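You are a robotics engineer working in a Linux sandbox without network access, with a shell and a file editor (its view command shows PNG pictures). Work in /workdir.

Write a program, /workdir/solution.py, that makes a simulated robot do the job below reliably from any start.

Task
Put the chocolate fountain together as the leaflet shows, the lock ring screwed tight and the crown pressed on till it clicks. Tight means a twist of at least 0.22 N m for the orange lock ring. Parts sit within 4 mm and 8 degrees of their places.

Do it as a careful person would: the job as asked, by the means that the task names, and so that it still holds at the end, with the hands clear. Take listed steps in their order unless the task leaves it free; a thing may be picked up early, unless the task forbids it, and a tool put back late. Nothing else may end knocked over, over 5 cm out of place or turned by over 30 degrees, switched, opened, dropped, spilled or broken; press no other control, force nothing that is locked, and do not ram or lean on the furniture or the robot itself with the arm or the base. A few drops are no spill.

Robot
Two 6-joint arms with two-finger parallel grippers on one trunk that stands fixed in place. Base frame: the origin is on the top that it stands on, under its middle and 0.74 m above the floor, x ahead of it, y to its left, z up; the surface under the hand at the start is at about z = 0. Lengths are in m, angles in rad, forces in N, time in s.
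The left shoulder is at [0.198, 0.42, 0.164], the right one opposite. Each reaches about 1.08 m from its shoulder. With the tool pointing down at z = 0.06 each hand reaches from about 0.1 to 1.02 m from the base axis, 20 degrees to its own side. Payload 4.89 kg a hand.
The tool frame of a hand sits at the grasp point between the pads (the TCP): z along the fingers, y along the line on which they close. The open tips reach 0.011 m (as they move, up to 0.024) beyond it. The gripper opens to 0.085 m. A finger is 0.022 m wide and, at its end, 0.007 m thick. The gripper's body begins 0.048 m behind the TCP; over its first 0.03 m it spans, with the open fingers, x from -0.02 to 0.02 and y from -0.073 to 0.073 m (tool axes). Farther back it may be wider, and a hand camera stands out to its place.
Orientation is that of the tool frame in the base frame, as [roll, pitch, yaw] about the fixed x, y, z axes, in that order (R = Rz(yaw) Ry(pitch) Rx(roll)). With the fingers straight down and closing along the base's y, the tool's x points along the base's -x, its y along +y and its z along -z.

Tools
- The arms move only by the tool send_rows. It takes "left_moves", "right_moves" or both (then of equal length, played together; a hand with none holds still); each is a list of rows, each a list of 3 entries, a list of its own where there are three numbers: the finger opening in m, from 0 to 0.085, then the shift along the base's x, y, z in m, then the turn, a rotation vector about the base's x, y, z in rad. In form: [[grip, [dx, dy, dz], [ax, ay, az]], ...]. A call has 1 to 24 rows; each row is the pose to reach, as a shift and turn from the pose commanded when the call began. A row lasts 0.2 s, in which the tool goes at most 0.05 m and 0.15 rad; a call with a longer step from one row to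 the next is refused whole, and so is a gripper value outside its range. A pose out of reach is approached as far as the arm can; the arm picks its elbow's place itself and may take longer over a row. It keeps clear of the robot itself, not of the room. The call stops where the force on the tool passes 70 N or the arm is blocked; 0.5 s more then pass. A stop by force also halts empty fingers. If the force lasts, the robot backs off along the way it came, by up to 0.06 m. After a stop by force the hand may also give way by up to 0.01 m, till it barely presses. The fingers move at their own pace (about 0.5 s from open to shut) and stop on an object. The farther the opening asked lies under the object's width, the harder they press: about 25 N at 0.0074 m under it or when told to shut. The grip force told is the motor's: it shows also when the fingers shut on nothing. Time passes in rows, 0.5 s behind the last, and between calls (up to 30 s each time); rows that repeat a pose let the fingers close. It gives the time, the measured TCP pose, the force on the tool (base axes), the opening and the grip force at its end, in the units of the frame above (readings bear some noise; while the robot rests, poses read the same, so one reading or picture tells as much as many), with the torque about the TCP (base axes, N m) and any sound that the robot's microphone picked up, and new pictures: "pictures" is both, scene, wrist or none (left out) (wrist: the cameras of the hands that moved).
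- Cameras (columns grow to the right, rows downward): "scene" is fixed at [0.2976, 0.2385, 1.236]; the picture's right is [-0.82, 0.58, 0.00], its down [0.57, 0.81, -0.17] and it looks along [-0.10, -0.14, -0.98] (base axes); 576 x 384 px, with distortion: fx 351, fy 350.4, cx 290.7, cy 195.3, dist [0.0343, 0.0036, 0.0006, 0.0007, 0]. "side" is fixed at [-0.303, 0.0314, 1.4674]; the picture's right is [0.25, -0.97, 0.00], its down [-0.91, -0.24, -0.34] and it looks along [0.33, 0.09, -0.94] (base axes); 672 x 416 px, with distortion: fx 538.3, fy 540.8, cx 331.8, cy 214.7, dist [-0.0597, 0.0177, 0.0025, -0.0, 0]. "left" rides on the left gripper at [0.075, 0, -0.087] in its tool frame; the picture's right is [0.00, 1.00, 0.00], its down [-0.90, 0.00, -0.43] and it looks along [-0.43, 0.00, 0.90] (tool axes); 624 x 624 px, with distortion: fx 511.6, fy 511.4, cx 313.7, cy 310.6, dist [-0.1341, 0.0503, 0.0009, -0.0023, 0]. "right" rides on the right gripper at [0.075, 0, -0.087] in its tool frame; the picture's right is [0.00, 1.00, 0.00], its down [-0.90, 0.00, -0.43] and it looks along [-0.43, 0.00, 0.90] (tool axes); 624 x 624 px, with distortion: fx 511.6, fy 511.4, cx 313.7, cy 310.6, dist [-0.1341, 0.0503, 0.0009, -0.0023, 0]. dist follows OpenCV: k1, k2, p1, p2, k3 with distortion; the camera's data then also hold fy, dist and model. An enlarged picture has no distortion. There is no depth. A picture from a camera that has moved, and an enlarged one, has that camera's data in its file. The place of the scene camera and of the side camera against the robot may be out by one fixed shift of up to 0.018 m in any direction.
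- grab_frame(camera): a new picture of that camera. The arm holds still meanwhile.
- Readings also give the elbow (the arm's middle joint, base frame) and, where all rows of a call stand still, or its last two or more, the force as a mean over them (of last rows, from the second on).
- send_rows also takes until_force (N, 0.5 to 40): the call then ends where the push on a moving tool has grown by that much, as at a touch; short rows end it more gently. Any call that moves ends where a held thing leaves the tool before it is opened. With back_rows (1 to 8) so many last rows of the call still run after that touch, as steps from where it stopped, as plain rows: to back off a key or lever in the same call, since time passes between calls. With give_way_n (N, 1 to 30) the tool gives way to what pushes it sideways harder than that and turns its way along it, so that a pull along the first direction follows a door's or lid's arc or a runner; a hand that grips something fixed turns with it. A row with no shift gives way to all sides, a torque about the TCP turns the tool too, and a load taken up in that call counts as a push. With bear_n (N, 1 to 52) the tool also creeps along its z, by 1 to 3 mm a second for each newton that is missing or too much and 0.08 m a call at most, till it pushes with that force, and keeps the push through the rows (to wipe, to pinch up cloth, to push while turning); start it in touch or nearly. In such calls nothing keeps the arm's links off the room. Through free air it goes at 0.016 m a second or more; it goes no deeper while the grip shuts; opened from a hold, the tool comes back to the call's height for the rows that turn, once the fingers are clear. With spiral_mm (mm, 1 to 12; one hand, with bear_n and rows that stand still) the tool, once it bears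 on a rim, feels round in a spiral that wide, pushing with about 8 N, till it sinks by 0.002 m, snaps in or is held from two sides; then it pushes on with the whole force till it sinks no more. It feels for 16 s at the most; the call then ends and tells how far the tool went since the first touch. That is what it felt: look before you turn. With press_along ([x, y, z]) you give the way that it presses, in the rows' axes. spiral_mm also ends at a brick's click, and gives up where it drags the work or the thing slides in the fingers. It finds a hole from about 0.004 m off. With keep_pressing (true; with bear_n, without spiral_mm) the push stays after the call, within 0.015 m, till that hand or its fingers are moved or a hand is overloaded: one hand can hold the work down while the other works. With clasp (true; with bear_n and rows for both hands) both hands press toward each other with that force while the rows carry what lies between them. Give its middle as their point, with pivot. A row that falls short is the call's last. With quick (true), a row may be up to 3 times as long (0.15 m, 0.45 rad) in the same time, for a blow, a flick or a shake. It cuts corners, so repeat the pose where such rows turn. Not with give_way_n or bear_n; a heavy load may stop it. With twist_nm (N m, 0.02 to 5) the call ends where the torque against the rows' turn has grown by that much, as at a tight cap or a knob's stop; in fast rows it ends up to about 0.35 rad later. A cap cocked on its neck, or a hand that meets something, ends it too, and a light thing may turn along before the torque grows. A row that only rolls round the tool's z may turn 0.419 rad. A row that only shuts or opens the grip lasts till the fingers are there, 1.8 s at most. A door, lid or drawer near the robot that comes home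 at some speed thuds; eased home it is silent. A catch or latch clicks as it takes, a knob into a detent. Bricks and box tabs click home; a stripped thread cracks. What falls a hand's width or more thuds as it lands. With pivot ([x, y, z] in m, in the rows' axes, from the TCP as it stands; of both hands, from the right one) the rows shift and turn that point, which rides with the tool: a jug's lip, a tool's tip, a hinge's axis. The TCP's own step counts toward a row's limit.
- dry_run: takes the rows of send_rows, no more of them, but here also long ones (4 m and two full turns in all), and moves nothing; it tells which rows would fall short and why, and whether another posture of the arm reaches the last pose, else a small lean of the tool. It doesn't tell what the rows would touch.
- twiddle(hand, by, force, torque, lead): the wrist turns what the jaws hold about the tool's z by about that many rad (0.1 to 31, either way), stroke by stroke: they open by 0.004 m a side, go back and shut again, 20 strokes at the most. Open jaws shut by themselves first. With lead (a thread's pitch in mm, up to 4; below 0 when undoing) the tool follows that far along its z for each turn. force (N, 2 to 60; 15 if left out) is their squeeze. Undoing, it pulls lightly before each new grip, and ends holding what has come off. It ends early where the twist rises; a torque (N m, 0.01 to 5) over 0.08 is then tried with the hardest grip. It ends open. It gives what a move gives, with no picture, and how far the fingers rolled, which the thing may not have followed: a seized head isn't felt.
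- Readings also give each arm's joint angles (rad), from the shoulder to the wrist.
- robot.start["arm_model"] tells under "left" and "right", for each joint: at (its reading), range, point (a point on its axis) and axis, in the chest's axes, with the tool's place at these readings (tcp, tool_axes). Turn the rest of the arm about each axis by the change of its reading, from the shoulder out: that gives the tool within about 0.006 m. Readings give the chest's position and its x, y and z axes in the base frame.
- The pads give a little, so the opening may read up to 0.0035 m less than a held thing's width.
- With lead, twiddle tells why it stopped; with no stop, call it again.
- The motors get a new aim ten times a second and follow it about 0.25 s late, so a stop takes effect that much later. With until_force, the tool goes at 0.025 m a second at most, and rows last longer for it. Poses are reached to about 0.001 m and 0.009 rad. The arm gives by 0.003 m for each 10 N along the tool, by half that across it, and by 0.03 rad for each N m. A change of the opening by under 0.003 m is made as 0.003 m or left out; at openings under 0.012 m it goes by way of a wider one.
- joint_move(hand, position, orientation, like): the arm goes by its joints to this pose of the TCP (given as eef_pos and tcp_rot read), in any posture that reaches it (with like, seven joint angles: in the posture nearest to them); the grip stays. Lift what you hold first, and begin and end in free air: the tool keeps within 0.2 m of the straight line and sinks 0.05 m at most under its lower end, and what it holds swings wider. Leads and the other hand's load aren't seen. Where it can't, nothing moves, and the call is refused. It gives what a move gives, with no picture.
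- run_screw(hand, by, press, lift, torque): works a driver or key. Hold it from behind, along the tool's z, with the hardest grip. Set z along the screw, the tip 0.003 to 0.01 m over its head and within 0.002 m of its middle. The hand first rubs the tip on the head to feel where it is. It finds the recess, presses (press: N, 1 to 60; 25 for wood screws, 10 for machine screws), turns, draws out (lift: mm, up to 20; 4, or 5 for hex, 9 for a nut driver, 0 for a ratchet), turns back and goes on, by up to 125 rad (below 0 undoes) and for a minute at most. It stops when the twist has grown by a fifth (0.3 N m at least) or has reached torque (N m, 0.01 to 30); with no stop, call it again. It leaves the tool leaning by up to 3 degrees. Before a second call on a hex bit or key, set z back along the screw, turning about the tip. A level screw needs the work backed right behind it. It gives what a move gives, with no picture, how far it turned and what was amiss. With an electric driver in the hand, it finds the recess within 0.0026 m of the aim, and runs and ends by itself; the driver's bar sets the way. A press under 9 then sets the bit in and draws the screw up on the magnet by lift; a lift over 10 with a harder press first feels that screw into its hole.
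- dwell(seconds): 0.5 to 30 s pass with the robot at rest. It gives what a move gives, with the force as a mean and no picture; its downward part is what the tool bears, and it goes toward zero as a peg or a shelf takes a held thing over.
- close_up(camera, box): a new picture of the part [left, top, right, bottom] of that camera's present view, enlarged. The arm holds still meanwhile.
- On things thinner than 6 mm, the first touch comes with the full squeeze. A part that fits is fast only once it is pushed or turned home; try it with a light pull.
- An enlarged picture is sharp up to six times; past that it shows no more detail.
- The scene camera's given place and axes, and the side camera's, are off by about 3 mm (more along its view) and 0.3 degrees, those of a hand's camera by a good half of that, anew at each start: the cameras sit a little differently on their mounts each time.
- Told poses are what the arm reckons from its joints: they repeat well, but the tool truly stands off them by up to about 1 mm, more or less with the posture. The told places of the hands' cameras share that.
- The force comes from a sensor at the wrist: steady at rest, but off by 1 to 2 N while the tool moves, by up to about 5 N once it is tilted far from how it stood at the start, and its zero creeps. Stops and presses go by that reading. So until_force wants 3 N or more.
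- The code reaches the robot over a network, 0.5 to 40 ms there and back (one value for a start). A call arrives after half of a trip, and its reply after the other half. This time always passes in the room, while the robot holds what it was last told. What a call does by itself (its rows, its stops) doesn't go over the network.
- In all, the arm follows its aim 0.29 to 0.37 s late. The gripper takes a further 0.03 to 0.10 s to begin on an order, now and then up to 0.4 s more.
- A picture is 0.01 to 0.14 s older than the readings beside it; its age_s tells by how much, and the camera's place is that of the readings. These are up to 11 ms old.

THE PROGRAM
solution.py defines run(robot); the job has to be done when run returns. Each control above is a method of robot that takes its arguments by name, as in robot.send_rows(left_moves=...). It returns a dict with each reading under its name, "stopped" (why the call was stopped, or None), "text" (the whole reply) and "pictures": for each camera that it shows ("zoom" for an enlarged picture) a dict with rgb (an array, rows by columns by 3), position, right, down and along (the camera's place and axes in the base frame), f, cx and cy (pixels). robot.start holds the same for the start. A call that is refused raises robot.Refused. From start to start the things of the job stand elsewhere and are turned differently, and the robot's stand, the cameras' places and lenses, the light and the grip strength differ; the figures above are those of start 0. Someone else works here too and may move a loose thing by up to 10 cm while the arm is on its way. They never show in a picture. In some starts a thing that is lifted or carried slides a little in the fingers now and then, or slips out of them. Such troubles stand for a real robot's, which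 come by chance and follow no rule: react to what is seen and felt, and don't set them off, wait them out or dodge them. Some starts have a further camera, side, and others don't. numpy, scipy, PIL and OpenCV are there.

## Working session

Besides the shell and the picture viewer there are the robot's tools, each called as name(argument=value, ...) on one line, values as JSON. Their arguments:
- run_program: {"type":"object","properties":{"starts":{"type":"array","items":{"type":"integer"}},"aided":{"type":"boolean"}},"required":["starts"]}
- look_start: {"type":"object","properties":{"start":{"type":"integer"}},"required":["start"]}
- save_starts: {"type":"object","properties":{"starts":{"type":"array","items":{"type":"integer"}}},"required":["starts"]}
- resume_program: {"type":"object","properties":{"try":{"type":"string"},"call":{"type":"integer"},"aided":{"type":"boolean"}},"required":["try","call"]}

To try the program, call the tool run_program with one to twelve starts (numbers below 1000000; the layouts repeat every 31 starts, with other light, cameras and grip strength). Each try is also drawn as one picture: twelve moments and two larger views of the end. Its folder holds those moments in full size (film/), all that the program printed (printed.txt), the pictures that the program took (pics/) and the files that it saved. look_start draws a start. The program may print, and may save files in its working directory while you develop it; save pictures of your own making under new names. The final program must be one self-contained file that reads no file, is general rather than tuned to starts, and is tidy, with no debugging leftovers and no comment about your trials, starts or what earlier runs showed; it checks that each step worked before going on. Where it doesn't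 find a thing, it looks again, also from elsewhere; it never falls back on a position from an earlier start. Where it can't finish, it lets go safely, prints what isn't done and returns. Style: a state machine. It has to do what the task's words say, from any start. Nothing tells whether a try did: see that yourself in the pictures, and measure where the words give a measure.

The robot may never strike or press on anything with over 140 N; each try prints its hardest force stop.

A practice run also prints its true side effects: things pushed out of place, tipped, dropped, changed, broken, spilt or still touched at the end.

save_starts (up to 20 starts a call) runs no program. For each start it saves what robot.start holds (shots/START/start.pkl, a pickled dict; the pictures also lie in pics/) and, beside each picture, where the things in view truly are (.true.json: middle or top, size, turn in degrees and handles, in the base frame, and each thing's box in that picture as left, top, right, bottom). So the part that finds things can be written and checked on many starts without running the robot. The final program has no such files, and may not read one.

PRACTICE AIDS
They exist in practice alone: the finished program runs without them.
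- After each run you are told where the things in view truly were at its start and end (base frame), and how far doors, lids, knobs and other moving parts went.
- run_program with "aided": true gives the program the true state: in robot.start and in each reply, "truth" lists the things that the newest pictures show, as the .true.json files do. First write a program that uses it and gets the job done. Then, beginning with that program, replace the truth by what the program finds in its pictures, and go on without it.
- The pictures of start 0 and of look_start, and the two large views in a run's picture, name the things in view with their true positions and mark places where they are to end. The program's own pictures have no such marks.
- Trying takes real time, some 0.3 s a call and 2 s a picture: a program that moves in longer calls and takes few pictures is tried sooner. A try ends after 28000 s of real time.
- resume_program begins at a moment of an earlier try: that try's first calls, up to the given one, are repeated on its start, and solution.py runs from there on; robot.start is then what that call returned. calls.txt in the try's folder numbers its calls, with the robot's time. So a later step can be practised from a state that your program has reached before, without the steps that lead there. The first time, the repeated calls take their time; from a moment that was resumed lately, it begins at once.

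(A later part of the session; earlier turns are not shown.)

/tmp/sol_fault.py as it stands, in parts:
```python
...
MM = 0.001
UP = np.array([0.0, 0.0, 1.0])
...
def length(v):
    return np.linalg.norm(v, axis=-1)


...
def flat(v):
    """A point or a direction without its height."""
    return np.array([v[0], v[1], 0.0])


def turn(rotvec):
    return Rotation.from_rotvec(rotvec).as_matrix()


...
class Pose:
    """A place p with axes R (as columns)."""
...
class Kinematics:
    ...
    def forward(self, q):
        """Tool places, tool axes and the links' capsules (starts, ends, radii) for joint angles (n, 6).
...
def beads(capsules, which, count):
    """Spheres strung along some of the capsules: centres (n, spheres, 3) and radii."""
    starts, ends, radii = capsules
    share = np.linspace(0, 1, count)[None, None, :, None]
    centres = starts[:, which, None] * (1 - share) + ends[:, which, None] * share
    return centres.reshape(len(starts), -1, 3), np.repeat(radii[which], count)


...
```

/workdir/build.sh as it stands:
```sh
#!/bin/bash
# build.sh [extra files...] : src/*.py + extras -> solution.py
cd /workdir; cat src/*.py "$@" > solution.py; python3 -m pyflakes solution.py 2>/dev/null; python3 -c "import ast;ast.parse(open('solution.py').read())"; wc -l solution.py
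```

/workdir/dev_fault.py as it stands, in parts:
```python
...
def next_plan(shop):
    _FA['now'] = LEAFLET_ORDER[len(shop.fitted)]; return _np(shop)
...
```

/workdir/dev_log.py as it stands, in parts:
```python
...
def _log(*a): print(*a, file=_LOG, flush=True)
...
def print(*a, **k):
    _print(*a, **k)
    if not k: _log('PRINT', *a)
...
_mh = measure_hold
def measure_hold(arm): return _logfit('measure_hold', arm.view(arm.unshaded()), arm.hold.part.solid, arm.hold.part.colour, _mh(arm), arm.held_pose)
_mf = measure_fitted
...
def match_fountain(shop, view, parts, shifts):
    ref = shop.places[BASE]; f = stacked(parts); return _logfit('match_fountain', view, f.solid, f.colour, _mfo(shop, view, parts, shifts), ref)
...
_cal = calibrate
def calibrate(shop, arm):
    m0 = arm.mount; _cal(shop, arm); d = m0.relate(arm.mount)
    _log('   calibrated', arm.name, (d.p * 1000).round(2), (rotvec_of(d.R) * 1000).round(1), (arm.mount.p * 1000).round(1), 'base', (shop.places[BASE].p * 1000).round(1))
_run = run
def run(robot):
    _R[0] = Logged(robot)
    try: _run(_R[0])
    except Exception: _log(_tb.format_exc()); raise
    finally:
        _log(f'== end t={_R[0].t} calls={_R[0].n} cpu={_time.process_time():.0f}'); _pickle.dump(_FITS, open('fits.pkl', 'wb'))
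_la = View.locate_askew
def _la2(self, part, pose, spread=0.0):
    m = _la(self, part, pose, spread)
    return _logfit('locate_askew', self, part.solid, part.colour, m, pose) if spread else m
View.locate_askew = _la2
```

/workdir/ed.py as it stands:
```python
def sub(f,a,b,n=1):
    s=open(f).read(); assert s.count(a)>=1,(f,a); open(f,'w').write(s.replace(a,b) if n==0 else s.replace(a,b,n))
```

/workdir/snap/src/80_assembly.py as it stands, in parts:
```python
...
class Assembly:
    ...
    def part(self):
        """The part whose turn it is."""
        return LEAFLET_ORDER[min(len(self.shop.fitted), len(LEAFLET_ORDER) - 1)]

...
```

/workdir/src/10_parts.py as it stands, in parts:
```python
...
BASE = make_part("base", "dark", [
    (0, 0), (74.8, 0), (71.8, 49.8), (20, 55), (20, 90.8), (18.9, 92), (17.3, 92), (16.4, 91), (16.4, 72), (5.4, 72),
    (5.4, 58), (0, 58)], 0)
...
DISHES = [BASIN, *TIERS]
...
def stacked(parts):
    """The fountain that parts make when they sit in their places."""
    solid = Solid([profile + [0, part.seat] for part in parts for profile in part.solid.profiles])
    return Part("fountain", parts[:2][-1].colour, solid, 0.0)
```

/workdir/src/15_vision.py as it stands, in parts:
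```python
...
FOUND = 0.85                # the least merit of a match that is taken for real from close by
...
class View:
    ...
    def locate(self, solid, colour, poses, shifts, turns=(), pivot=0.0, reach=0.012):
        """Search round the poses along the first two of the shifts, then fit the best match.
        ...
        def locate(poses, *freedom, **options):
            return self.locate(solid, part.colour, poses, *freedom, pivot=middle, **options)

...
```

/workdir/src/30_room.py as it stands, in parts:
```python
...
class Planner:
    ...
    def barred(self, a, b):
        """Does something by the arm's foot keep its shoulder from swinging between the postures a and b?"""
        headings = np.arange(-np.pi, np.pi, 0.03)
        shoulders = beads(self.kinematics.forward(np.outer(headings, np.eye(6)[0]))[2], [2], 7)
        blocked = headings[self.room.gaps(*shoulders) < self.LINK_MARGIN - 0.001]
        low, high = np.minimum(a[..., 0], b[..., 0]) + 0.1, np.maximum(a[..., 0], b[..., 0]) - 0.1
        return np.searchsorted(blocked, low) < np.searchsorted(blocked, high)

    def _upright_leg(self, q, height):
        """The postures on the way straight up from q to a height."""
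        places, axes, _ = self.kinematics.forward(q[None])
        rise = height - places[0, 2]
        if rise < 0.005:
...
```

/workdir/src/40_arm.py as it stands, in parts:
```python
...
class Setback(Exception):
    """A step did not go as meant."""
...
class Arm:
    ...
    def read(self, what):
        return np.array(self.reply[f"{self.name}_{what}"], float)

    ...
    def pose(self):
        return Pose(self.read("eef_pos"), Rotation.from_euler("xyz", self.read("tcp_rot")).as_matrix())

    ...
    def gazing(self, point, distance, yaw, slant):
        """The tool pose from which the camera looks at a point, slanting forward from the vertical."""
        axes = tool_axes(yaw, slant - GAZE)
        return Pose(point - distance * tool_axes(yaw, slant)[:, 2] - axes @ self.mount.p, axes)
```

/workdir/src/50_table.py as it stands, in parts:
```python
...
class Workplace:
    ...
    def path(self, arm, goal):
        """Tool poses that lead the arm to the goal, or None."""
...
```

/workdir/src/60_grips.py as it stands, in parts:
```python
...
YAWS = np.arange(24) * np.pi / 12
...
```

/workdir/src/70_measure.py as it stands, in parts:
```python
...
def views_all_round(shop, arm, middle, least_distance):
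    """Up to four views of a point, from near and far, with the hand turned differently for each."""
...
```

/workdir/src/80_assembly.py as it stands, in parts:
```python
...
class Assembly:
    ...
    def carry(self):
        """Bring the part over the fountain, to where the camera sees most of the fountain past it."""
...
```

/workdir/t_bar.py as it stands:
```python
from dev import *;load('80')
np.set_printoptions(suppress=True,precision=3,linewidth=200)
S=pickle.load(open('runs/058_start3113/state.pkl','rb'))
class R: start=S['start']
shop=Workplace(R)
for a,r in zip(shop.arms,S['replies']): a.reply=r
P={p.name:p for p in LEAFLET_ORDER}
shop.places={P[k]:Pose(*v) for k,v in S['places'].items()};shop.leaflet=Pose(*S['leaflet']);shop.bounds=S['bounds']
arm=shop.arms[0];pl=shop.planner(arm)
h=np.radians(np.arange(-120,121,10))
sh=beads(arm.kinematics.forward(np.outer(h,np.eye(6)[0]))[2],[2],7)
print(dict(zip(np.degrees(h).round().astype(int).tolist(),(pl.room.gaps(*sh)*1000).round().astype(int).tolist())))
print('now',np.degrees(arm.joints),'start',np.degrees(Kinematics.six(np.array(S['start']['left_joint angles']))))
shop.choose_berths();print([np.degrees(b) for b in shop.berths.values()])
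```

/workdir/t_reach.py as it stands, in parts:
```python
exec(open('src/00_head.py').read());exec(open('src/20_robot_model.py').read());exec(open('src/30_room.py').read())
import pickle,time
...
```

```bash
cd /workdir; cat > /tmp/e.py <<'EOF'
from ed import sub
s=open('src/70_measure.py').read()
a=s.index('def calibrate(shop, arm):');b=s.index('def measure_hold(arm):')
s=s[:a]+'''def calibrate(shop, arm):
    """Find how the camera truly sits on its hand: at the fountain or, if the arm can't get round that, at a dish."""
    dishes = [part for part, pose in shop.places.items() if part in DISHES and pose.lean < 0.02 and pose.p[2] < 0.003]
    arm.calibrated = any(calibrate_at(shop, arm, part) for part in [BASE] + dishes)


def calibrate_at(shop, arm, part):
    """Correct the camera's mount from views of a part with the hand turned all round. Tells if there were enough.

    The unknown errors are those of the part's place, of the camera's place and of the camera's axes.
    """
    height, place = stacked(shop.fitted if part is BASE else [BASE]).solid.height, shop.places[part]
    middle, shifts = place.p + max(height - 0.06, 0.07) * UP, 3 * MM * np.eye(3)
    expected = np.array([10, 10, 0.7, 1.5, 1.5, 1.5, 3, 3, 3]) * MM
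    sightings = [(view.camera, match_fountain(shop, view, shop.fitted, shifts) if part is BASE
                  else view.locate(part.solid, part.colour, [place], shifts))
                 for view in views_all_round(shop, arm, middle, 0.19 + height - middle[2])]
    good = [(camera, match) for camera, match in sightings if match.merit > FOUND]
    if part is BASE and 2 * len(good) < len(sightings):
        if shop.fitted == [BASE]:
            del shop.places[BASE]
        raise Setback(f"the {arm.name} camera does not see the fountain")
    if len(good) < 2:
        return False
    effects, misses = [np.diag(0.4 * MM / expected)], [np.zeros(9)]
    for camera, match in good:
        effects.append(np.hstack([np.eye(3), -camera.R, np.cross(middle - camera.p, camera.R.T).T]))
        misses.append(match.pose.p - flat(place.p))
    errors = np.linalg.lstsq(np.vstack(effects), np.concatenate(misses), rcond=None)[0]
    shop.places[part] = Pose(flat(place.p + errors[:3]))
    arm.mount = arm.mount.carry(Pose(errors[3:6], turn(errors[6:])))
    return True


'''+s[b:]
open('src/70_measure.py','w').write(s)
EOF
PYTHONPATH=. python3 /tmp/e.py; ./build.sh dev_log.py; awk 'length>120' src/*.py
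```

```text
2484 solution.py
```

run_program(starts=[3113], aided=true)

```text
start 3113: the program ran to its end; ended at 531 s after 199 calls; force stops 0; side effects: none; picture: runs/059_start3113/film.png
truly, at the start (base frame, m): fountain base middle [0.3, 0.128, 0.046], turned 105.0 degrees; fountain basin middle [0.264, 0.531, 0.016], turned -9.0 degrees; white auger middle [0.54, 0.023, 0.082], turned -53.0 degrees; fountain column middle [0.279, 0.306, 0.071], turned -85.0 degrees; large tier middle [0.229, -0.103, 0.018], turned 96.0 degrees; medium tier middle [0.494, -0.271, 0.017], turned -127.0 degrees; small tier middle [0.144, -0.264, 0.015], turned 99.0 degrees; orange lock ring middle [0.122, 0.259, 0.007], turned 116.0 degrees; purple crown middle [0.474, 0.203, 0.012], turned 154.0 degrees; milk pan middle [0.68, -0.41, 0.049], turned -90.0 degrees; leaflet middle [0.698, 0.025, 0.133], turned -90.0 degrees
truly, at the end (base frame, m): fountain base middle [0.3, 0.128, 0.046], turned 105.0 degrees; fountain basin middle [0.299, 0.128, 0.071], turned -93.0 degrees; white auger middle [0.299, 0.128, 0.134], turned -45.0 degrees; fountain column middle [0.3, 0.128, 0.143], turned -115.0 degrees; large tier middle [0.3, 0.128, 0.121], turned 111.0 degrees; medium tier middle [0.3, 0.128, 0.154], turned -112.0 degrees; small tier middle [0.3, 0.128, 0.184], turned 129.0 degrees; orange lock ring middle [0.3, 0.128, 0.084], turned 109.0 degrees; purple crown middle [0.3, 0.128, 0.216], turned 153.0 degrees
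basin: fitted, +0.6 mm from its seat, leaning by 0.1 degrees
lock ring: screwed tight with 0.35 N m, +0.3 mm from its seat, leaning by 0.9 degrees
auger: fitted, -0.8 mm from its seat, leaning by 6.9 degrees
column: fitted, +0.4 mm from its seat, leaning by 0.1 degrees
large tier: fitted, +0.9 mm from its seat, leaning by 0.5 degrees
medium tier: fitted, +0.9 mm from its seat, leaning by 0.7 degrees
small tier: fitted, +0.7 mm from its seat, leaning by 0.5 degrees
crown: clicked home, +1.0 mm from its seat, leaning by 0.4 degrees
The fountain is put together.
```

```bash
cd /workdir; grep -E '== approach|calibrated|locate_resting basin|== end|!!' runs/059_start3113/log.txt | cut -c1-170
cat > /tmp/e.py <<'EOF'
from ed import sub
sub('src/30_room.py','''        """Does something by the arm's foot keep its shoulder from swinging between the postures a and b?"""
        headings = np.arange(-np.pi, np.pi, 0.03)
        shoulders = beads(self.kinematics.forward(np.outer(headings, np.eye(6)[0]))[2], [2], 7)
        blocked = headings[self.room.gaps(*shoulders) < self.LINK_MARGIN - 0.001]
        low, high = np.minimum(a[..., 0], b[..., 0]) + 0.1, np.maximum(a[..., 0], b[..., 0]) - 0.1
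        return np.searchsorted(blocked, low) < np.searchsorted(blocked, high)
''','''        """Does something by the arm's foot keep its shoulder from swinging between the postures a and b?

        A shoulder that is too close to a thing already is free to swing away from it.
        """
        headings = np.arange(-np.pi, np.pi, 0.03)
        gaps = self.room.gaps(*beads(self.kinematics.forward(np.outer(headings, np.eye(6)[0]))[2], [2], 7))
        start, end = a[..., :1], b[..., :1]
        passed = (headings > np.minimum(start, end) + 0.1) & (headings < np.maximum(start, end) - 0.1)
        needed = np.minimum(self.LINK_MARGIN, np.interp(start, headings, gaps)) - 0.001
        return np.any(passed & (gaps < needed), axis=-1)
''')
EOF
PYTHONPATH=. python3 /tmp/e.py; grep -n "barred" src/*.py
cat >> t_bar.py <<'EOF'
t=time.process_time();p=next_plan(shop);print(p.arm.name,p.grip.part.name,p.spot,p.tool.p,time.process_time()-t)
mid=shop.places[BASE].p+.07*UP
poses=[arm.gazing(mid,.21,y,.35) for y in YAWS];print([shop.path(arm,q) is not None for q in poses])
EOF
python3 t_bar.py
```

```text
   calibrated left [ 0.42 -0.46  2.55] [-0.2 -0.2 -0.1] [ 73.9   0.2 -86.3] base [299.6 127.5   0. ]
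== approach basin t=96.1 call=26 cpu=35 left tilt -28 gap 0.012 at [0.268 0.529 0.032] spot None
   fit#6 locate_resting basin e=0.90 c=0.99 d=0.13 p=[264.6 530.7   0.4] moved=[ 1.1 -1.1  0.3] lean=0.0 true_err [ 0.6 -0.3 -0. ] tilt 0
   fit#7 locate_resting basin e=0.89 c=0.83 d=0.08 p=[264.4 530.7   0.4] moved=[-0.2 -0.   0. ] lean=0.0 true_err [ 0.4 -0.3 -0. ] tilt 0
== approach lock ring t=135.3 call=44 cpu=38 left tilt -28 gap 0.012 at [0.124 0.256 0.025] spot None
== approach auger t=253.7 call=78 cpu=42 left tilt 9 gap 0.012 at [0.537 0.026 0.165] spot None
== approach column t=287.4 call=95 cpu=48 left tilt 9 gap 0.012 at [0.276 0.305 0.137] spot None
== approach large tier t=332.3 call=115 cpu=52 left tilt -37 gap 0.012 at [ 0.237 -0.105  0.048] spot None
== approach medium tier t=374.3 call=133 cpu=56 left tilt -9 gap 0.012 at [ 0.497 -0.271  0.045] spot None
   calibrated right [ 0.01 -0.43 -0.47] [-0.2 -0.  -0. ] [ 75.   -0.5 -87. ] base [299.3 128.7   0. ]
== approach small tier t=446.3 call=160 cpu=61 right tilt -28 gap 0.012 at [ 0.148 -0.26   0.044] spot None
== approach crown t=486.8 call=178 cpu=64 right tilt -9 gap 0.012 at [0.473 0.207 0.027] spot None
== end t=530.9 calls=199 cpu=66
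src/30_room.py:84:    def barred(self, a, b):
src/30_room.py:118:        if self.barred(start, goal):
src/60_grips.py:214:            barred = self.shop.planner(arm, [self.part]).barred
src/60_grips.py:215:            costs[barred(before[:, None], after) | from_here & barred(arm.joints, after)] = np.inf
src/60_grips.py:217:                traps = self.shop.foreseen(self.part, done=True).planner(arm).barred(after, self.shop.berths[arm])
src/80_assembly.py:266:                room = np.where(planner.barred(arm.joints, joints), -1.0, planner.clearance(joints))
{-120: 73, -110: 73, -100: 73, -90: 56, -80: 34, -70: 20, -60: 17, -50: 26, -40: 45, -30: 69, -20: 90, -10: 90, 0: 94, 10: 103, 20: 114, 30: 125, 40: 135, 50: 143, 60: 148, 70: 153, 80: 157, 90: 162, 100: 163, 110: 159, 120: 155}
now [-55.176 -25.325  90.184  52.483  92.189  -9.912] start [-7.678  3.782 85.027 88.694 89.897 -7.678]
[array([-35.   ,  -8.594,  88.808,  80.214,  90.   ,   0.   ]), array([-35.   ,  -8.594,  88.808,  80.214,  90.   ,   0.   ])]
left basin None [0.269 0.529 0.032] 8.220081243000001
[True, True, True, True, True, True, True, True, True, True, False, True, True, True, True, True, True, True, True, True, True, True, True, True]
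```

```bash
cd /workdir; grep -v '^  [0-9]' runs/059_start3113/log.txt | head -10 | cut -c1-150
cat > /tmp/f.py <<'EOF'

def views_all_round(shop, arm, middle, least_distance, _f=views_all_round):
    if length(flat(middle - shop.places[BASE].p)) < 0.02: return
    yield from _f(shop, arm, middle, least_distance)
def calibrate_at(shop, arm, part, _f=calibrate_at):
    r = _f(shop, arm, part); _log('   CALAT', arm.name, part.name, r); return r
EOF
./build.sh dev_log.py /tmp/f.py; grep -h calibrated runs/*_start3113/log.txt runs/05[01]_start{13,5,29,18,10,0}/log.txt 2>/dev/null| cut -c1-100; ls -d runs/05[01]_*
```

```text
== survey basin t=0 call=0 cpu=0 
   fit#0 locate_resting column e=0.89 c=0.56 d=0.27 p=[279.4 306.7  -0. ] moved=[ 1.1  1.5 -0. ] lean=0.0 true_err [ 0.4  0.7 -0. ] tilt 0
   fit#1 locate_resting auger e=0.82 c=0.78 d=0.40 p=[540.7  23.8   6. ] moved=[-0.7  1.6  0. ] lean=0.0 true_err [ 0.7  0.8 -0.7] tilt 0
   places {'medium tier': [493, -272, 0], 'basin': [264, 532, 0], 'lock ring': [122, 260, 0], 'small tier': [144, -264, 0], 'large tier': [229, -103, 
== choose basin t=58.7 call=16 cpu=26 
   fit#2 match_fountain fountain e=0.83 c=0.87 d=0.23 p=[300.6 128.3   3. ] moved=[0.7 0.  3. ] lean=0.0 true_err [0.6 0.3 3. ] tilt 0
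   fit#3 match_fountain fountain e=0.78 c=0.81 d=0.47 p=[299.1 127.9   3.2] moved=[-0.8 -0.4  3.2] lean=0.0 true_err [-0.9 -0.1  3.2] tilt 0
   fit#4 match_fountain fountain e=0.75 c=0.89 d=0.22 p=[298.8 126.9   2.9] moved=[-1.1 -1.4  3. ] lean=0.0 true_err [-1.2 -1.1  2.9] tilt 0
   fit#5 match_fountain fountain e=0.78 c=0.88 d=0.49 p=[300.  126.7   3. ] moved=[ 0.1 -1.6  3.1] lean=0.0 true_err [ 0.  -1.3  3. ] tilt 0
   calibrated left [ 0.42 -0.46  2.55] [-0.2 -0.2 -0.1] [ 73.9   0.2 -86.3] base [299.6 127.5   0. ]
2494 solution.py
   calibrated left [0. 0. 0.] [0. 0. 0.] [ 74.6  -0.2 -88.8] base [300.  127.6   0. ]
   calibrated left [ 0.42 -0.46  2.55] [-0.2 -0.2 -0.1] [ 73.9   0.2 -86.3] base [299.6 127.5   0. ]
   calibrated right [ 0.01 -0.43 -0.47] [-0.2 -0.  -0. ] [ 75.   -0.5 -87. ] base [299.3 128.7   0. 
   calibrated left [ 0.83 -0.26 -0.29] [ 0.2 -0.1 -0. ] [ 75.8   0.9 -88.7] base [300.2 127.5   0. ]
   calibrated right [-1.19  0.63  2.21] [-0.9  0.2  0. ] [ 73.9  -0.6 -85.5] base [299.3 127.8   0. 
   calibrated left [ 1.05 -0.27 -0.24] [ 0.2 -0.5 -0.1] [ 75.8   1.1 -88.7] base [300.3 127.5   0. ]
   calibrated right [-0.97  0.61  2.41] [-0.7 -0.2 -0. ] [ 73.8  -0.4 -85.3] base [299.2 127.6   0. 
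   calibrated left [-1.06  0.74  3.05] [-1.3 -1.8 -0.4] [ 73.3  -1.4 -86.2] base [233.6 229.6   0. ]
   calibrated right [ 0.84  0.88 -0.07] [-1.3 -0.2 -0.1] [ 74.6   0.5 -87.3] base [232.8 230.1   0. 
runs/050_start10
runs/050_start13
runs/050_start3
runs/051_start13
runs/051_start3
```

run_program(starts=[3113,13,10,29], aided=true)

```text
start 3113: the program ran to its end; ended at 558 s after 208 calls; force stops 0; side effects: none; picture: runs/060_start3113/film.png
truly, at the start (base frame, m): fountain base middle [0.3, 0.128, 0.046], turned 105.0 degrees; fountain basin middle [0.264, 0.531, 0.016], turned -9.0 degrees; white auger middle [0.54, 0.023, 0.082], turned -53.0 degrees; fountain column middle [0.279, 0.306, 0.071], turned -85.0 degrees; large tier middle [0.229, -0.103, 0.018], turned 96.0 degrees; medium tier middle [0.494, -0.271, 0.017], turned -127.0 degrees; small tier middle [0.144, -0.264, 0.015], turned 99.0 degrees; orange lock ring middle [0.122, 0.259, 0.007], turned 116.0 degrees; purple crown middle [0.474, 0.203, 0.012], turned 154.0 degrees; milk pan middle [0.68, -0.41, 0.049], turned -90.0 degrees; leaflet middle [0.698, 0.025, 0.133], turned -90.0 degrees
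truly, at the end (base frame, m): fountain base middle [0.3, 0.128, 0.046], turned 104.0 degrees; fountain basin middle [0.299, 0.128, 0.071], turned -95.0 degrees; white auger middle [0.299, 0.128, 0.134], turned -46.0 degrees; fountain column middle [0.299, 0.128, 0.143], turned -115.0 degrees; large tier middle [0.299, 0.128, 0.121], turned 112.0 degrees; medium tier middle [0.299, 0.128, 0.154], turned -115.0 degrees; small tier middle [0.299, 0.128, 0.184], turned 129.0 degrees; orange lock ring middle [0.3, 0.128, 0.084], turned 133.0 degrees; purple crown middle [0.299, 0.128, 0.216], turned 166.0 degrees
basin: fitted, +0.3 mm from its seat, leaning by 0.0 degrees
lock ring: it is not where it was
lock ring: screwed tight with 0.39 N m, -1.1 mm from its seat, leaning by 0.4 degrees
auger: fitted, +0.9 mm from its seat, leaning by 7.0 degrees
column: fitted, +0.3 mm from its seat, leaning by 0.1 degrees
large tier: fitted, +0.3 mm from its seat, leaning by 0.3 degrees
medium tier: fitted, +0.6 mm from its seat, leaning by 0.6 degrees
small tier: fitted, +0.3 mm from its seat, leaning by 0.8 degrees
crown: clicked home, +0.4 mm from its seat, leaning by 0.2 degrees
The fountain is put together.

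start 13: the program ran to its end; ended at 543 s after 197 calls; force stops 0; side effects: none; picture: runs/060_start13/film.png
truly, at the start (base frame, m): fountain base middle [0.3, 0.128, 0.046], turned 105.0 degrees; fountain basin middle [0.264, 0.531, 0.016], turned -9.0 degrees; white auger middle [0.54, 0.023, 0.082], turned -53.0 degrees; fountain column middle [0.279, 0.306, 0.071], turned -85.0 degrees; large tier middle [0.229, -0.103, 0.018], turned 96.0 degrees; medium tier middle [0.494, -0.271, 0.017], turned -127.0 degrees; small tier middle [0.144, -0.264, 0.015], turned 99.0 degrees; orange lock ring middle [0.122, 0.259, 0.007], turned 116.0 degrees; purple crown middle [0.474, 0.203, 0.012], turned 154.0 degrees; drying block middle [0.519, 0.052, 0.015], turned -53.0 degrees; leaflet middle [0.698, 0.025, 0.133], turned -90.0 degrees; milk pan middle [0.68, -0.41, 0.049], turned -90.0 degrees
truly, at the end (base frame, m): fountain base middle [0.299, 0.128, 0.046], turned 105.0 degrees; fountain basin middle [0.3, 0.128, 0.071], turned -84.0 degrees; white auger middle [0.299, 0.128, 0.134], turned -53.0 degrees; fountain column middle [0.3, 0.127, 0.143], turned -115.0 degrees; large tier middle [0.3, 0.127, 0.121], turned 126.0 degrees; medium tier middle [0.3, 0.127, 0.154], turned -112.0 degrees; small tier middle [0.3, 0.128, 0.184], turned 113.0 degrees; orange lock ring middle [0.299, 0.128, 0.084], turned 109.0 degrees; purple crown middle [0.3, 0.127, 0.216], turned 168.0 degrees
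basin: fitted, +0.1 mm from its seat, leaning by 0.1 degrees
lock ring: screwed tight with 0.36 N m, -0.6 mm from its seat, leaning by 0.6 degrees
auger: fitted, -0.7 mm from its seat, leaning by 0.1 degrees
column: fitted, +0.1 mm from its seat, leaning by 0.1 degrees
large tier: fitted, +0.4 mm from its seat, leaning by 0.3 degrees
medium tier: fitted, +0.1 mm from its seat, leaning by 0.2 degrees
small tier: fitted, +0.8 mm from its seat, leaning by 0.4 degrees
crown: clicked home, +0.7 mm from its seat, leaning by 0.2 degrees
The fountain is put together.

start 10: the program ran to its end; ended at 627 s after 247 calls; force stops 0; side effects: none; picture: runs/060_start10/film.png
truly, at the start (base frame, m): fountain base middle [0.234, 0.23, 0.046], turned 83.0 degrees; fountain basin middle [0.403, 0.582, 0.016], turned -167.0 degrees; white auger middle [0.413, -0.029, 0.082], turned -114.0 degrees; fountain column middle [0.307, 0.387, 0.071], turned -100.0 degrees; large tier middle [0.282, 0.02, 0.018], turned 3.0 degrees; medium tier middle [0.411, -0.186, 0.017], turned -129.0 degrees; small tier middle [0.22, -0.211, 0.015], turned -159.0 degrees; orange lock ring middle [0.231, 0.608, 0.007], turned 116.0 degrees; purple crown middle [0.426, 0.266, 0.012], turned -32.0 degrees; drying block middle [0.427, 0.004, 0.015], turned -114.0 degrees; leaflet middle [0.629, 0.126, 0.133], turned -87.0 degrees; milk pan middle [0.68, -0.31, 0.049], turned -90.0 degrees
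truly, at the end (base frame, m): fountain base middle [0.232, 0.231, 0.046], turned 76.0 degrees; fountain basin middle [0.233, 0.231, 0.071], turned 125.0 degrees; white auger middle [0.232, 0.231, 0.134], turned -83.0 degrees; fountain column middle [0.232, 0.231, 0.143], turned -145.0 degrees; large tier middle [0.232, 0.231, 0.121], turned 18.0 degrees; medium tier middle [0.232, 0.231, 0.154], turned -99.0 degrees; small tier middle [0.232, 0.231, 0.184], turned -115.0 degrees; orange lock ring middle [0.232, 0.231, 0.084], turned -5.0 degrees; purple crown middle [0.232, 0.231, 0.216], turned -17.0 degrees
basin: fitted, +0.6 mm from its seat, leaning by 0.0 degrees
lock ring: it holds a twist of only 0.03 N m
lock ring: screwed tight with 0.35 N m, +0.3 mm from its seat, leaning by 0.2 degrees
auger: fitted, +1.6 mm from its seat, leaning by 0.9 degrees
column: fitted, +0.3 mm from its seat, leaning by 0.2 degrees
large tier: fitted, +0.7 mm from its seat, leaning by 0.1 degrees
medium tier: fitted, +0.5 mm from its seat, leaning by 0.2 degrees
small tier: fitted, +0.5 mm from its seat, leaning by 0.2 degrees
crown: clicked home, -0.1 mm from its seat, leaning by 0.2 degrees
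The fountain is put together.

start 29: the program ran to its end; ended at 660 s after 229 calls; force stops 0; side effects: none; picture: runs/060_start29/film.png
truly, at the start (base frame, m): fountain base middle [0.074, 0.172, 0.046], turned 99.0 degrees; fountain basin middle [0.33, 0.457, 0.016], turned 70.0 degrees; white auger middle [0.41, -0.114, 0.082], turned -76.0 degrees; fountain column middle [0.344, 0.062, 0.071], turned 128.0 degrees; large tier middle [0.176, -0.054, 0.018], turned 50.0 degrees; medium tier middle [0.362, -0.259, 0.017], turned 176.0 degrees; small tier middle [0.185, -0.296, 0.015], turned -132.0 degrees; orange lock ring middle [0.149, 0.511, 0.007], turned -171.0 degrees; purple crown middle [0.453, 0.25, 0.012], turned 168.0 degrees; leaflet middle [0.647, 0.204, 0.133], turned -94.0 degrees; milk pan middle [0.63, -0.41, 0.049], turned -90.0 degrees; drying block middle [0.401, -0.079, 0.015], turned -76.0 degrees
truly, at the end (base frame, m): fountain base middle [0.074, 0.171, 0.046], turned 99.0 degrees; fountain basin middle [0.074, 0.172, 0.071], turned 63.0 degrees; white auger middle [0.075, 0.171, 0.134], turned -15.0 degrees; fountain column middle [0.074, 0.171, 0.143], turned 157.0 degrees; large tier middle [0.074, 0.171, 0.121], turned 49.0 degrees; medium tier middle [0.074, 0.171, 0.154], turned -154.0 degrees; small tier middle [0.074, 0.171, 0.184], turned 124.0 degrees; orange lock ring middle [0.074, 0.171, 0.084], turned 61.0 degrees; purple crown middle [0.074, 0.171, 0.216], turned -163.0 degrees
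!! 63 {'the left upper arm leant on something, up to 8 N': ''}
basin: it stuck 23 mm above its seat
basin: fitted, -0.5 mm from its seat, leaning by 0.3 degrees
lock ring: screwed tight with 0.37 N m, -1.3 mm from its seat, leaning by 0.7 degrees
auger: fitted, +0.4 mm from its seat, leaning by 0.3 degrees
column: fitted, +0.5 mm from its seat, leaning by 0.2 degrees
large tier: fitted, +0.6 mm from its seat, leaning by 0.7 degrees
medium tier: fitted, +0.2 mm from its seat, leaning by 0.3 degrees
small tier: fitted, +0.5 mm from its seat, leaning by 0.4 degrees
crown: clicked home, +0.5 mm from its seat, leaning by 0.4 degrees
The fountain is put together.
```

```bash
cd /workdir; for s in 3113 13 10 29; do echo "-- $s"; grep -E 'CALAT|calibrated|locate_resting lock' runs/060_start$s/log.txt | cut -c1-140; done; grep -h calibrated runs/0[45]*_start29/log.txt | cut -c1-90; echo; awk '/== carry basin/{f=1} f&&n++<28' runs/060_start29/log.txt | cut -c1-235; grep -l "leant" runs/0[4-5]*/log.txt runs/0[4-5]*/printed.txt
```

```text
-- 3113
   CALAT left base False
   CALAT left medium tier True
   calibrated left [ 0.29 -0.72  2.76] [-0.4 -0.6 -0.1] [ 74.1   0.1 -86. ] base [300.  128.1  -0. ]
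   fit#8 locate_resting lock ring e=0.95 c=1.00 d=0.22 p=[120.9 258.1   0. ] moved=[-1.3 -1.7  0. ] lean=0.0 true_err [-1.1 -0.9  0. ] tilt 
   fit#9 locate_resting lock ring e=0.04 c=0.00 d=0.33 p=[110.3 267.5   0. ] moved=[-10.6   9.4  -0. ] lean=0.0 true_err [78.3 -5.5  0. ] ti
   fit#10 locate_resting lock ring e=0.92 c=1.00 d=0.22 p=[ 30.9 272.5   0. ] moved=[ 0.6 -0.   0. ] lean=0.0 true_err [-1.1 -0.5  0. ] tilt
   fit#11 locate_resting lock ring e=0.89 c=1.00 d=0.13 p=[ 30.9 272.3   0.1] moved=[ 0.  -0.2  0.1] lean=0.0 true_err [-1.1 -0.7  0.1] tilt
   CALAT right base False
   CALAT right small tier True
   calibrated right [-0.2  -0.46  0.29] [-0.4  0.5  0.1] [ 74.7  -0.7 -86.3] base [298.6 127.9   0. ]
-- 13
   CALAT left base False
   CALAT left large tier True
   calibrated left [ 0.69 -0.27 -0.04] [-0.6  0.6  0.1] [ 75.7   0.8 -88.5] base [299.8 127.3  -0. ]
   fit#8 locate_resting lock ring e=0.94 c=0.79 d=0.22 p=[121.5 258.3  -0.1] moved=[-1.3 -1.1 -0. ] lean=0.0 true_err [-0.5 -0.7 -0.1] tilt 
   fit#9 locate_resting lock ring e=0.90 c=0.71 d=0.14 p=[121.4 258.1  -0.3] moved=[-0.  -0.2 -0.2] lean=0.0 true_err [-0.6 -0.9 -0.3] tilt 
   CALAT right base False
   CALAT right small tier True
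   calibrated right [-0.69  0.55  2.05] [-1.2 -0.8 -0.2] [ 74.   -0.1 -85.6] base [299.9 127.1   0. ]
-- 10
   CALAT left base False
   CALAT left medium tier True
   calibrated left [-1.12  0.85  2.91] [-1.6 -1.1 -0.3] [ 73.3  -1.4 -86.3] base [233.4 227.2  -0. ]
   fit#2 locate_resting lock ring e=0.94 c=1.00 d=0.22 p=[231.4 608.6   0. ] moved=[-0.   3.5  0. ] lean=0.0 true_err [0.4 0.6 0. ] tilt 0
   fit#3 locate_resting lock ring e=0.86 c=1.00 d=0.14 p=[231.1 608.5   0.3] moved=[-0.3 -0.1  0.3] lean=0.0 true_err [0.1 0.5 0.3] tilt 0
   fit#11 locate_resting lock ring e=0.90 c=1.00 d=0.21 p=[400.7 150.4   0. ] moved=[0.7 0.2 0. ] lean=0.0 true_err [ 0.7 -0.6  0. ] tilt 0
   fit#12 locate_resting lock ring e=0.85 c=1.00 d=0.13 p=[400.5 150.3   0.3] moved=[-0.2 -0.1  0.2] lean=0.0 true_err [ 0.5 -0.7  0.3] tilt
   CALAT right base False
   CALAT right small tier True
   calibrated right [0.69 0.97 0.87] [-0.4  0.3  0.1] [ 74.1   0.4 -86.5] base [231.7 230.5   0. ]
-- 29
   CALAT left base False
   CALAT left medium tier True
   calibrated left [-1.31 -0.03  4.42] [0.7 1.2 0.3] [ 72.9  -1.3 -84.5] base [ 75.4 169.3  -0. ]
   fit#2 locate_resting lock ring e=0.91 c=1.00 d=0.22 p=[149.3 511.6   0.1] moved=[ 1.2 -0.5  0.1] lean=0.0 true_err [0.3 0.6 0.1] tilt 0
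   fit#3 locate_resting lock ring e=0.88 c=1.00 d=0.13 p=[149.  511.8   0.3] moved=[-0.3  0.2  0.3] lean=0.0 true_err [0.  0.8 0.3] tilt 0
   CALAT right base False
   CALAT right medium tier True
   calibrated right [0.38 0.56 0.76] [-0.3  1.9  0.4] [ 73.6   0.3 -86.6] base [ 75.4 169.3  -0. ]
   fit#13 locate_resting lock ring e=0.93 c=1.00 d=0.22 p=[449.2  99.2  -0.1] moved=[-0.3 -0.4 -0.1] lean=0.0 true_err [ 0.2  0.2 -0.1] tilt
   fit#14 locate_resting lock ring e=0.87 c=1.00 d=0.14 p=[449.5  98.9  -0.5] moved=[ 0.3 -0.3 -0.4] lean=0.0 true_err [ 0.5 -0.1 -0.5] tilt
   calibrated left [-1.19  0.01  4.32] [0.3 0.3 0.1] [ 72.9  -1.2 -84.6] base [ 74.4 171.6
   calibrated right [0.51 0.47 0.41] [-0.8  0.   0. ] [ 73.8   0.4 -86.9] base [ 74.4 171.
   calibrated left [-1.17  0.14  4.38] [0.7 0.4 0.1] [ 72.8  -1.2 -84.6] base [ 74.3 171.7
   calibrated right [0.44 0.52 0.46] [-0.8  0.7  0.1] [ 73.7   0.3 -86.9] base [ 74.3 171.
   calibrated left [-1.17 -0.01  4.36] [0.5 0.1 0. ] [ 72.9  -1.2 -84.6] base [ 74.4 171.5
   calibrated right [0.44 0.39 0.48] [-0.9  0.2  0.1] [ 73.8   0.3 -86.8] base [ 74.4 171.
   calibrated left [-1.01  0.07  4.33] [ 0.2 -0.7 -0.2] [ 72.9  -1.  -84.6] base [ 74.3 17
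   calibrated right [0.41 0.21 0.37] [-0.9  0.5  0.1] [ 74.1   0.3 -86.9] base [ 74.5 171.
   calibrated left [-1.07  0.12  4.47] [ 0.9 -0.5 -0.1] [ 72.8  -1.1 -84.5] base [ 74.5 17
   calibrated right [0.42 0.52 0.41] [-0.9  0.4  0.1] [ 73.8   0.3 -87. ] base [ 74.4 171.

== carry basin t=188.4 call=61 cpu=46 
  62 t=195.2  r13 [0,[27.8,-298.3,208.6]]  -> [360.4,153.4,325.3] [3.075,-0.48,2.114] F[0.1,0.1,-1.0] M[-0.14,0.0,-0.03] w0.0477 g40.1  
  63 t=198.4  r13 [0,[-288.5,19.3,-150.2]]  -> [71.8,172.9,175.5] [-3.14,-0.489,2.347] F[-0.3,0.0,-0.9] M[-0.11,-0.05,-0.03] w0.0471 g38.4  {'the left upper arm leant on something, up to 8 N': ''}
   !! 63 {'the left upper arm leant on something, up to 8 N': ''} [1.133, 0.175, 0.0, 1.965, 2.323, 1.114, 1.969]
== align basin t=198.4 call=63 cpu=49 
  64 t=199.2  r1 [0,[0.0,0.0,0.0]] {'pictures': 'wrist'} -> [72.0,173.0,175.8] [3.142,-0.489,2.347] F[-0.2,0.2,-0.6] M[-0.15,-0.06,-0.02] w0.0471 g38.5  
   fit#7 measure_hold basin e=0.21 c=-0.25 d=0.24 p=[ 68.7 176.3 142.1] moved=[ 0.3 -0.3 -0.6] lean=0.2 true_err [-1.3  1.4 -1.4] tilt 10
   fit#8 match_fountain fountain e=0.80 c=0.34 d=0.28 p=[ 74.5 171.7  -0.1] moved=[-0.9  2.4 -0.1] lean=0.0 true_err [ 0.5 -0.3 -0.1] tilt 0
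== insert basin t=199.2 call=64 cpu=50 
  65 t=201.9  r6 [0,[6.0,-4.9,-42.7]]  -> [78.1,168.1,132.9] [3.142,-0.489,2.347] F[-0.2,0.8,-0.5] M[-0.22,-0.07,0.02] w0.0471 g38.5  
  66 t=204.2  r12 [0,[-0.1,-0.0,-39.8]] {'until_force': 5} -> [77.7,168.2,111.3] [-3.14,-0.487,2.346] F[-0.5,0.2,-2.2] M[-0.2,-0.11,-0.04] w0.0471 g38.2 stopped in row 9 (right hand): the force on the tool changed by as much as was ask
PRINT basin: it stuck 23 mm above its seat
== recover basin t=204.2 call=66 cpu=50 
  67 t=205.8  r5 [0,[0.0,0.0,33.9]]  -> [77.1,168.1,145.2] [-3.141,-0.489,2.348] F[-0.4,0.4,-1.5] M[-0.13,-0.04,-0.05] w0.0471 g38.3  
== carry basin t=205.8 call=67 cpu=50 
  68 t=207.7  r5 [0,[-5.1,7.8,29.9]]  -> [72.8,176.1,175.5] [-3.138,-0.494,2.093] F[-0.7,-0.1,-1.6] M[-0.05,-0.07,-0.07] w0.0471 g38.2  
== align basin t=207.7 call=68 cpu=51 
  69 t=208.5  r1 [0,[0.0,0.0,0.0]] {'pictures': 'wrist'} -> [72.9,176.2,175.6] [-3.138,-0.495,2.093] F[-0.7,-0.2,-1.7] M[-0.03,-0.06,-0.09] w0.0471 g38.4  
   fit#9 measure_hold basin e=0.91 c=0.57 d=0.11 p=[ 70.6 181.1 142.4] moved=[ 0.4  0.4 -0.1] lean=10.3 true_err [ 0.8 -0.4 -1.3] tilt 10
   fit#10 match_fountain fountain e=0.81 c=0.35 d=0.28 p=[ 74.8 171.8  -0.1] moved=[ 0.3  0.1 -0.1] lean=0.0 true_err [ 0.8 -0.2 -0.1] tilt 0
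== insert basin t=208.5 call=69 cpu=51 
  70 t=212.0  r11 [0,[1.5,-3.9,-42.0]]  -> [74.5,172.0,133.4] [-3.129,-0.314,2.096] F[-0.2,0.6,-1.3] M[-0.14,-0.03,-0.01] w0.0471 g38.4  
  71 t=215.0  r12 [0,[-0.1,0.3,-39.8]] {'until_force': 5} -> [74.3,172.4,93.2] [-3.129,-0.314,2.085] F[-0.4,0.7,-0.5] M[-0.18,-0.07,0.01] w0.0471 g38.9  
  72 t=217.1  r7 [0,[0.1,-0.1,-5.8]] {'until_force': 4} -> [74.2,172.5,88.2] [-3.121,-0.314,2.093] F[0.2,-0.2,-0.1] M[-0.1,0.0,0.0] w0.0471 g38.6  
  73 t=218.3  r2 [72,[0.0,0.0,0.0]]  -> [74.2,172.5,88.1] [-3.121,-0.314,2.093] F[0.0,0.2,1.0] M[-0.09,0.0,-0.01] w0.0729 g0.1  
  74 t=220.1  r6 [72,[0.0,0.0,60.0]]  -> [74.3,172.1,147.5] [-3.121,-0.314,2.093] F[0.2,0.8,0.3] M[-0.16,0.06,0.0] w0.0729 g0.1  
== inspect basin t=220.1 call=74 cpu=51 
  75 t=223.8  r15 [72,[2.4,-32.4,134.1]]  -> [76.4,139.8,281.5] [2.719,-0.031,-2.979] F[-0.7,0.7,0.7] M[-0.18,-0.07,-0.07] w0.0729 g0.1  
runs/046_start13/log.txt
runs/046_start13/printed.txt
```

```bash
cd /workdir; grep -E '^  [0-9]+ t=[0-9.]+ +l[0-9]|== (approach|carry|set_down)' runs/060_start29/log.txt | cut -c1-150 | sed -n '1,60p' | tail -42 | awk 'NR>14' ; sed -n 1,60p src/20_robot_model.py
```

```text
  37 t=117.7  l5 [0,[0.5,-0.7,-44.9]]  -> [454.6,92.5,64.5] [-3.142,-0.726,2.098] F[-1.9,-1.3,-2.0] M[0.27,-0.03,-0.11] w0.0531 g40.4  
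  38 t=120.5  l11 [0,[-0.6,-0.1,-32.5]] {'until_force': 5} -> [454.6,92.5,31.7] [-3.142,-0.726,2.098] F[-1.4,-0.9,-1.9] M[0.22,0.02,-0.04] w0.0531 g40
  39 t=123.0  l11 [0,[-0.6,-0.1,-10.7]] {'until_force': 3} -> [453.6,92.0,24.8] [-3.14,-0.726,2.098] F[-1.8,-1.1,-1.4] M[0.25,-0.01,-0.09] w0.0531 g40
  40 t=124.2  l2 [78,[0.0,0.0,0.0]]  -> [453.6,92.0,24.8] [-3.14,-0.726,2.098] F[-1.8,-0.8,-2.1] M[0.23,0.0,-0.07] w0.078 g0.0  
  41 t=126.0  l6 [78,[0.0,0.0,60.0]]  -> [453.3,92.7,84.9] [-3.14,-0.726,2.098] F[-1.6,-1.0,-2.2] M[0.27,0.03,-0.08] w0.078 g0.0  
  42 t=142.2  l14 [78,[69.5,154.9,327.4]]  -> [522.9,247.6,411.9] [3.068,-0.534,2.643] F[-0.9,-2.2,-2.2] M[0.34,0.1,-0.1] w0.078 g0.0  
  43 t=145.6  l14 [78,[-88.5,410.1,-3.2]]  -> [434.2,658.0,409.1] [3.139,0.003,-2.269] F[-0.2,0.1,0.4] M[0.0,-0.03,0.0] w0.078 g0.1  
== approach basin t=169.7 call=52 cpu=45 right tilt -28 gap 0.012 at [0.332 0.453 0.032] spot None
== carry basin t=188.4 call=61 cpu=46 
== carry basin t=205.8 call=67 cpu=50 
== approach lock ring t=228.3 call=77 cpu=54 right tilt -18 gap 0.012 at [0.452 0.097 0.025] spot None
== carry lock ring t=249.1 call=86 cpu=54 
  96 t=274.5  l13 [78,[-240.2,93.0,191.6]]  -> [194.0,750.4,601.3] [-3.14,-0.003,-1.569] F[-0.2,0.5,0.6] M[-0.08,-0.03,0.01] w0.078 g0.1  
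  112 t=363.0  l13 [78,[240.4,-92.7,-192.6]]  -> [434.6,657.8,408.6] [3.136,0.0,-2.273] F[-0.3,0.5,0.6] M[-0.06,-0.05,0.01] w0.078 g0.0  
== approach auger t=363.0 call=112 cpu=60 right tilt 20 gap 0.012 at [ 0.406 -0.12   0.165] spot None
== carry auger t=377.7 call=120 cpu=61 
== approach column t=407.0 call=132 cpu=72 right tilt 20 gap 0.012 at [0.343 0.057 0.138] spot None
== carry column t=429.1 call=140 cpu=73 
== approach large tier t=455.6 call=152 cpu=76 right tilt -37 gap 0.012 at [ 0.18  -0.063  0.048] spot None
== carry large tier t=476.1 call=161 cpu=76 
== approach medium tier t=501.2 call=171 cpu=81 right tilt -28 gap 0.012 at [ 0.361 -0.265  0.046] spot None
== carry medium tier t=524.5 call=180 cpu=82 
== approach small tier t=547.2 call=189 cpu=86 right tilt -37 gap 0.012 at [ 0.191 -0.293  0.043] spot None
== carry small tier t=566.9 call=197 cpu=86 
  207 t=610.7  l13 [78,[-240.6,93.2,192.1]]  -> [194.2,751.2,600.2] [-3.141,0.004,-1.568] F[-0.1,0.1,0.9] M[-0.01,-0.03,0.0] w0.078 g0.1  
== approach crown t=610.7 call=207 cpu=105 right tilt -9 gap 0.012 at [0.456 0.245 0.027] spot None
== carry crown t=626.9 call=215 cpu=105 
  227 t=651.8  l13 [78,[240.2,-93.5,-191.6]]  -> [434.0,657.2,408.8] [3.141,-0.004,-2.271] F[-0.2,1.0,1.2] M[-0.13,-0.06,0.01] w0.078 g0.0  


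# ------------------------------------------------------------------------------------------ the robot's shape

SHOULDER_HEIGHT, UPPER_ARM, FOREARM, WRIST_SIDE, WRIST_LINK, HAND_LENGTH = 0.164, 0.425, 0.392, 0.134, 0.1, 0.2422
JOINT_MARGIN = 0.06
FULL_OPENING = 0.085
PAD_HALF_WIDTH = 0.011
GAZE = 0.22                 # the middle of what the fingers leave free of a picture lies this far from the tool's z

# The outline (x, z) of the hand's underside between the fingers, in the tool frame.
UNDERSIDE = MM * np.array([(-55, -82), (-20, -78), (-20, -48), (20, -48), (20, -78), (98, -78)])

# The camera mast between the arms as capsules (starts, ends, radii): its foot, its neck, its pole and its plate.
MAST = (np.array([[(0, 0, 0), (0, 0, 0.03), (0, 0, 0.09)] + [(-0.15, y, 0.099) for y in (-0.018, 0, 0.018)]]),
        np.array([[(0, 0, 0.03), (0, 0, 0.07), (-0.22, 0, 1)] + [(0.066, y, 0.099) for y in (-0.018, 0, 0.018)]]),
        np.array([0.053, 0.04, 0.025, 0.012, 0.012, 0.012]))


def fingertip(opening):
    """How far the fingertips reach beyond the TCP: the fingers swing on links 57 mm long."""
    return 0.011 + 0.94 * (np.sqrt(0.05715 ** 2 - (opening / 2 - 0.0049) ** 2) - 0.043)


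def hand_spheres(opening):
    """Spheres (x, y, z, radius) that cover the hand, in the tool frame."""
    half, tip = opening / 2, fingertip(opening)
    spheres = [(0, 0, z, 0.04) for z in (-0.125, -0.16, -0.2)]
    spheres += [(0.081, 0, -0.098, 0.024), (0.05, 0, -0.112, 0.015), (-0.04, 0, -0.1, 0.026), (0, 0, -0.072, 0.024)]
    for side in (-1, 1):
        spheres += [(0, side * 0.03, -0.072, 0.024), (0, side * 0.055, -0.068, 0.022),
                    (0, side * (half / 2 + 0.037), -0.046, 0.02), (0, side * (half + 0.02), tip - 0.046, 0.018),
                    (0, side * (half + 0.006), tip - 0.022, 0.014), (0.006, side * (half + 0.003), tip - 0.005, 0.007),
                    (-0.006, side * (half + 0.003), tip - 0.005, 0.007)]
    return np.array(spheres)


def finger_blocks(opening):
    """The corners of convex blocks that cover the fingers, in the tool frame."""
    half, tip = opening / 2, fingertip(opening)
    sections = [(0.012, [(half - 0.001, tip + 0.001), (half + 0.009, tip + 0.001), (half - 0.001, -0.06),
                         (half + 0.02, -0.06)]),
                (0.014, [(half + 0.004, tip - 0.012), (half + 0.016, tip - 0.012), (half + 0.02, tip - 0.04),
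                         (half + 0.004, tip - 0.04)]),
                (0.02, [(half, tip - 0.04), (half + 0.028, tip - 0.036), (half / 2 + 0.058, -0.046), (0.075, -0.07),
                        (0.004, -0.06)])]
    return [np.array([(x, side * y, z) for y, z in section for x in (-depth, depth)])
            for depth, section in sections for side in (-1, 1)]


class Kinematics:
    """One six-joint arm in its working posture: elbow up, wrist outward. The two arms mirror each other."""

    def __init__(self, model):
        self.foot = flat(model["point"][0])
        self.mirror = -np.sign(self.foot[1])
        self.limits = self.six(model["range"])

    @staticmethod
    def six(values):
```

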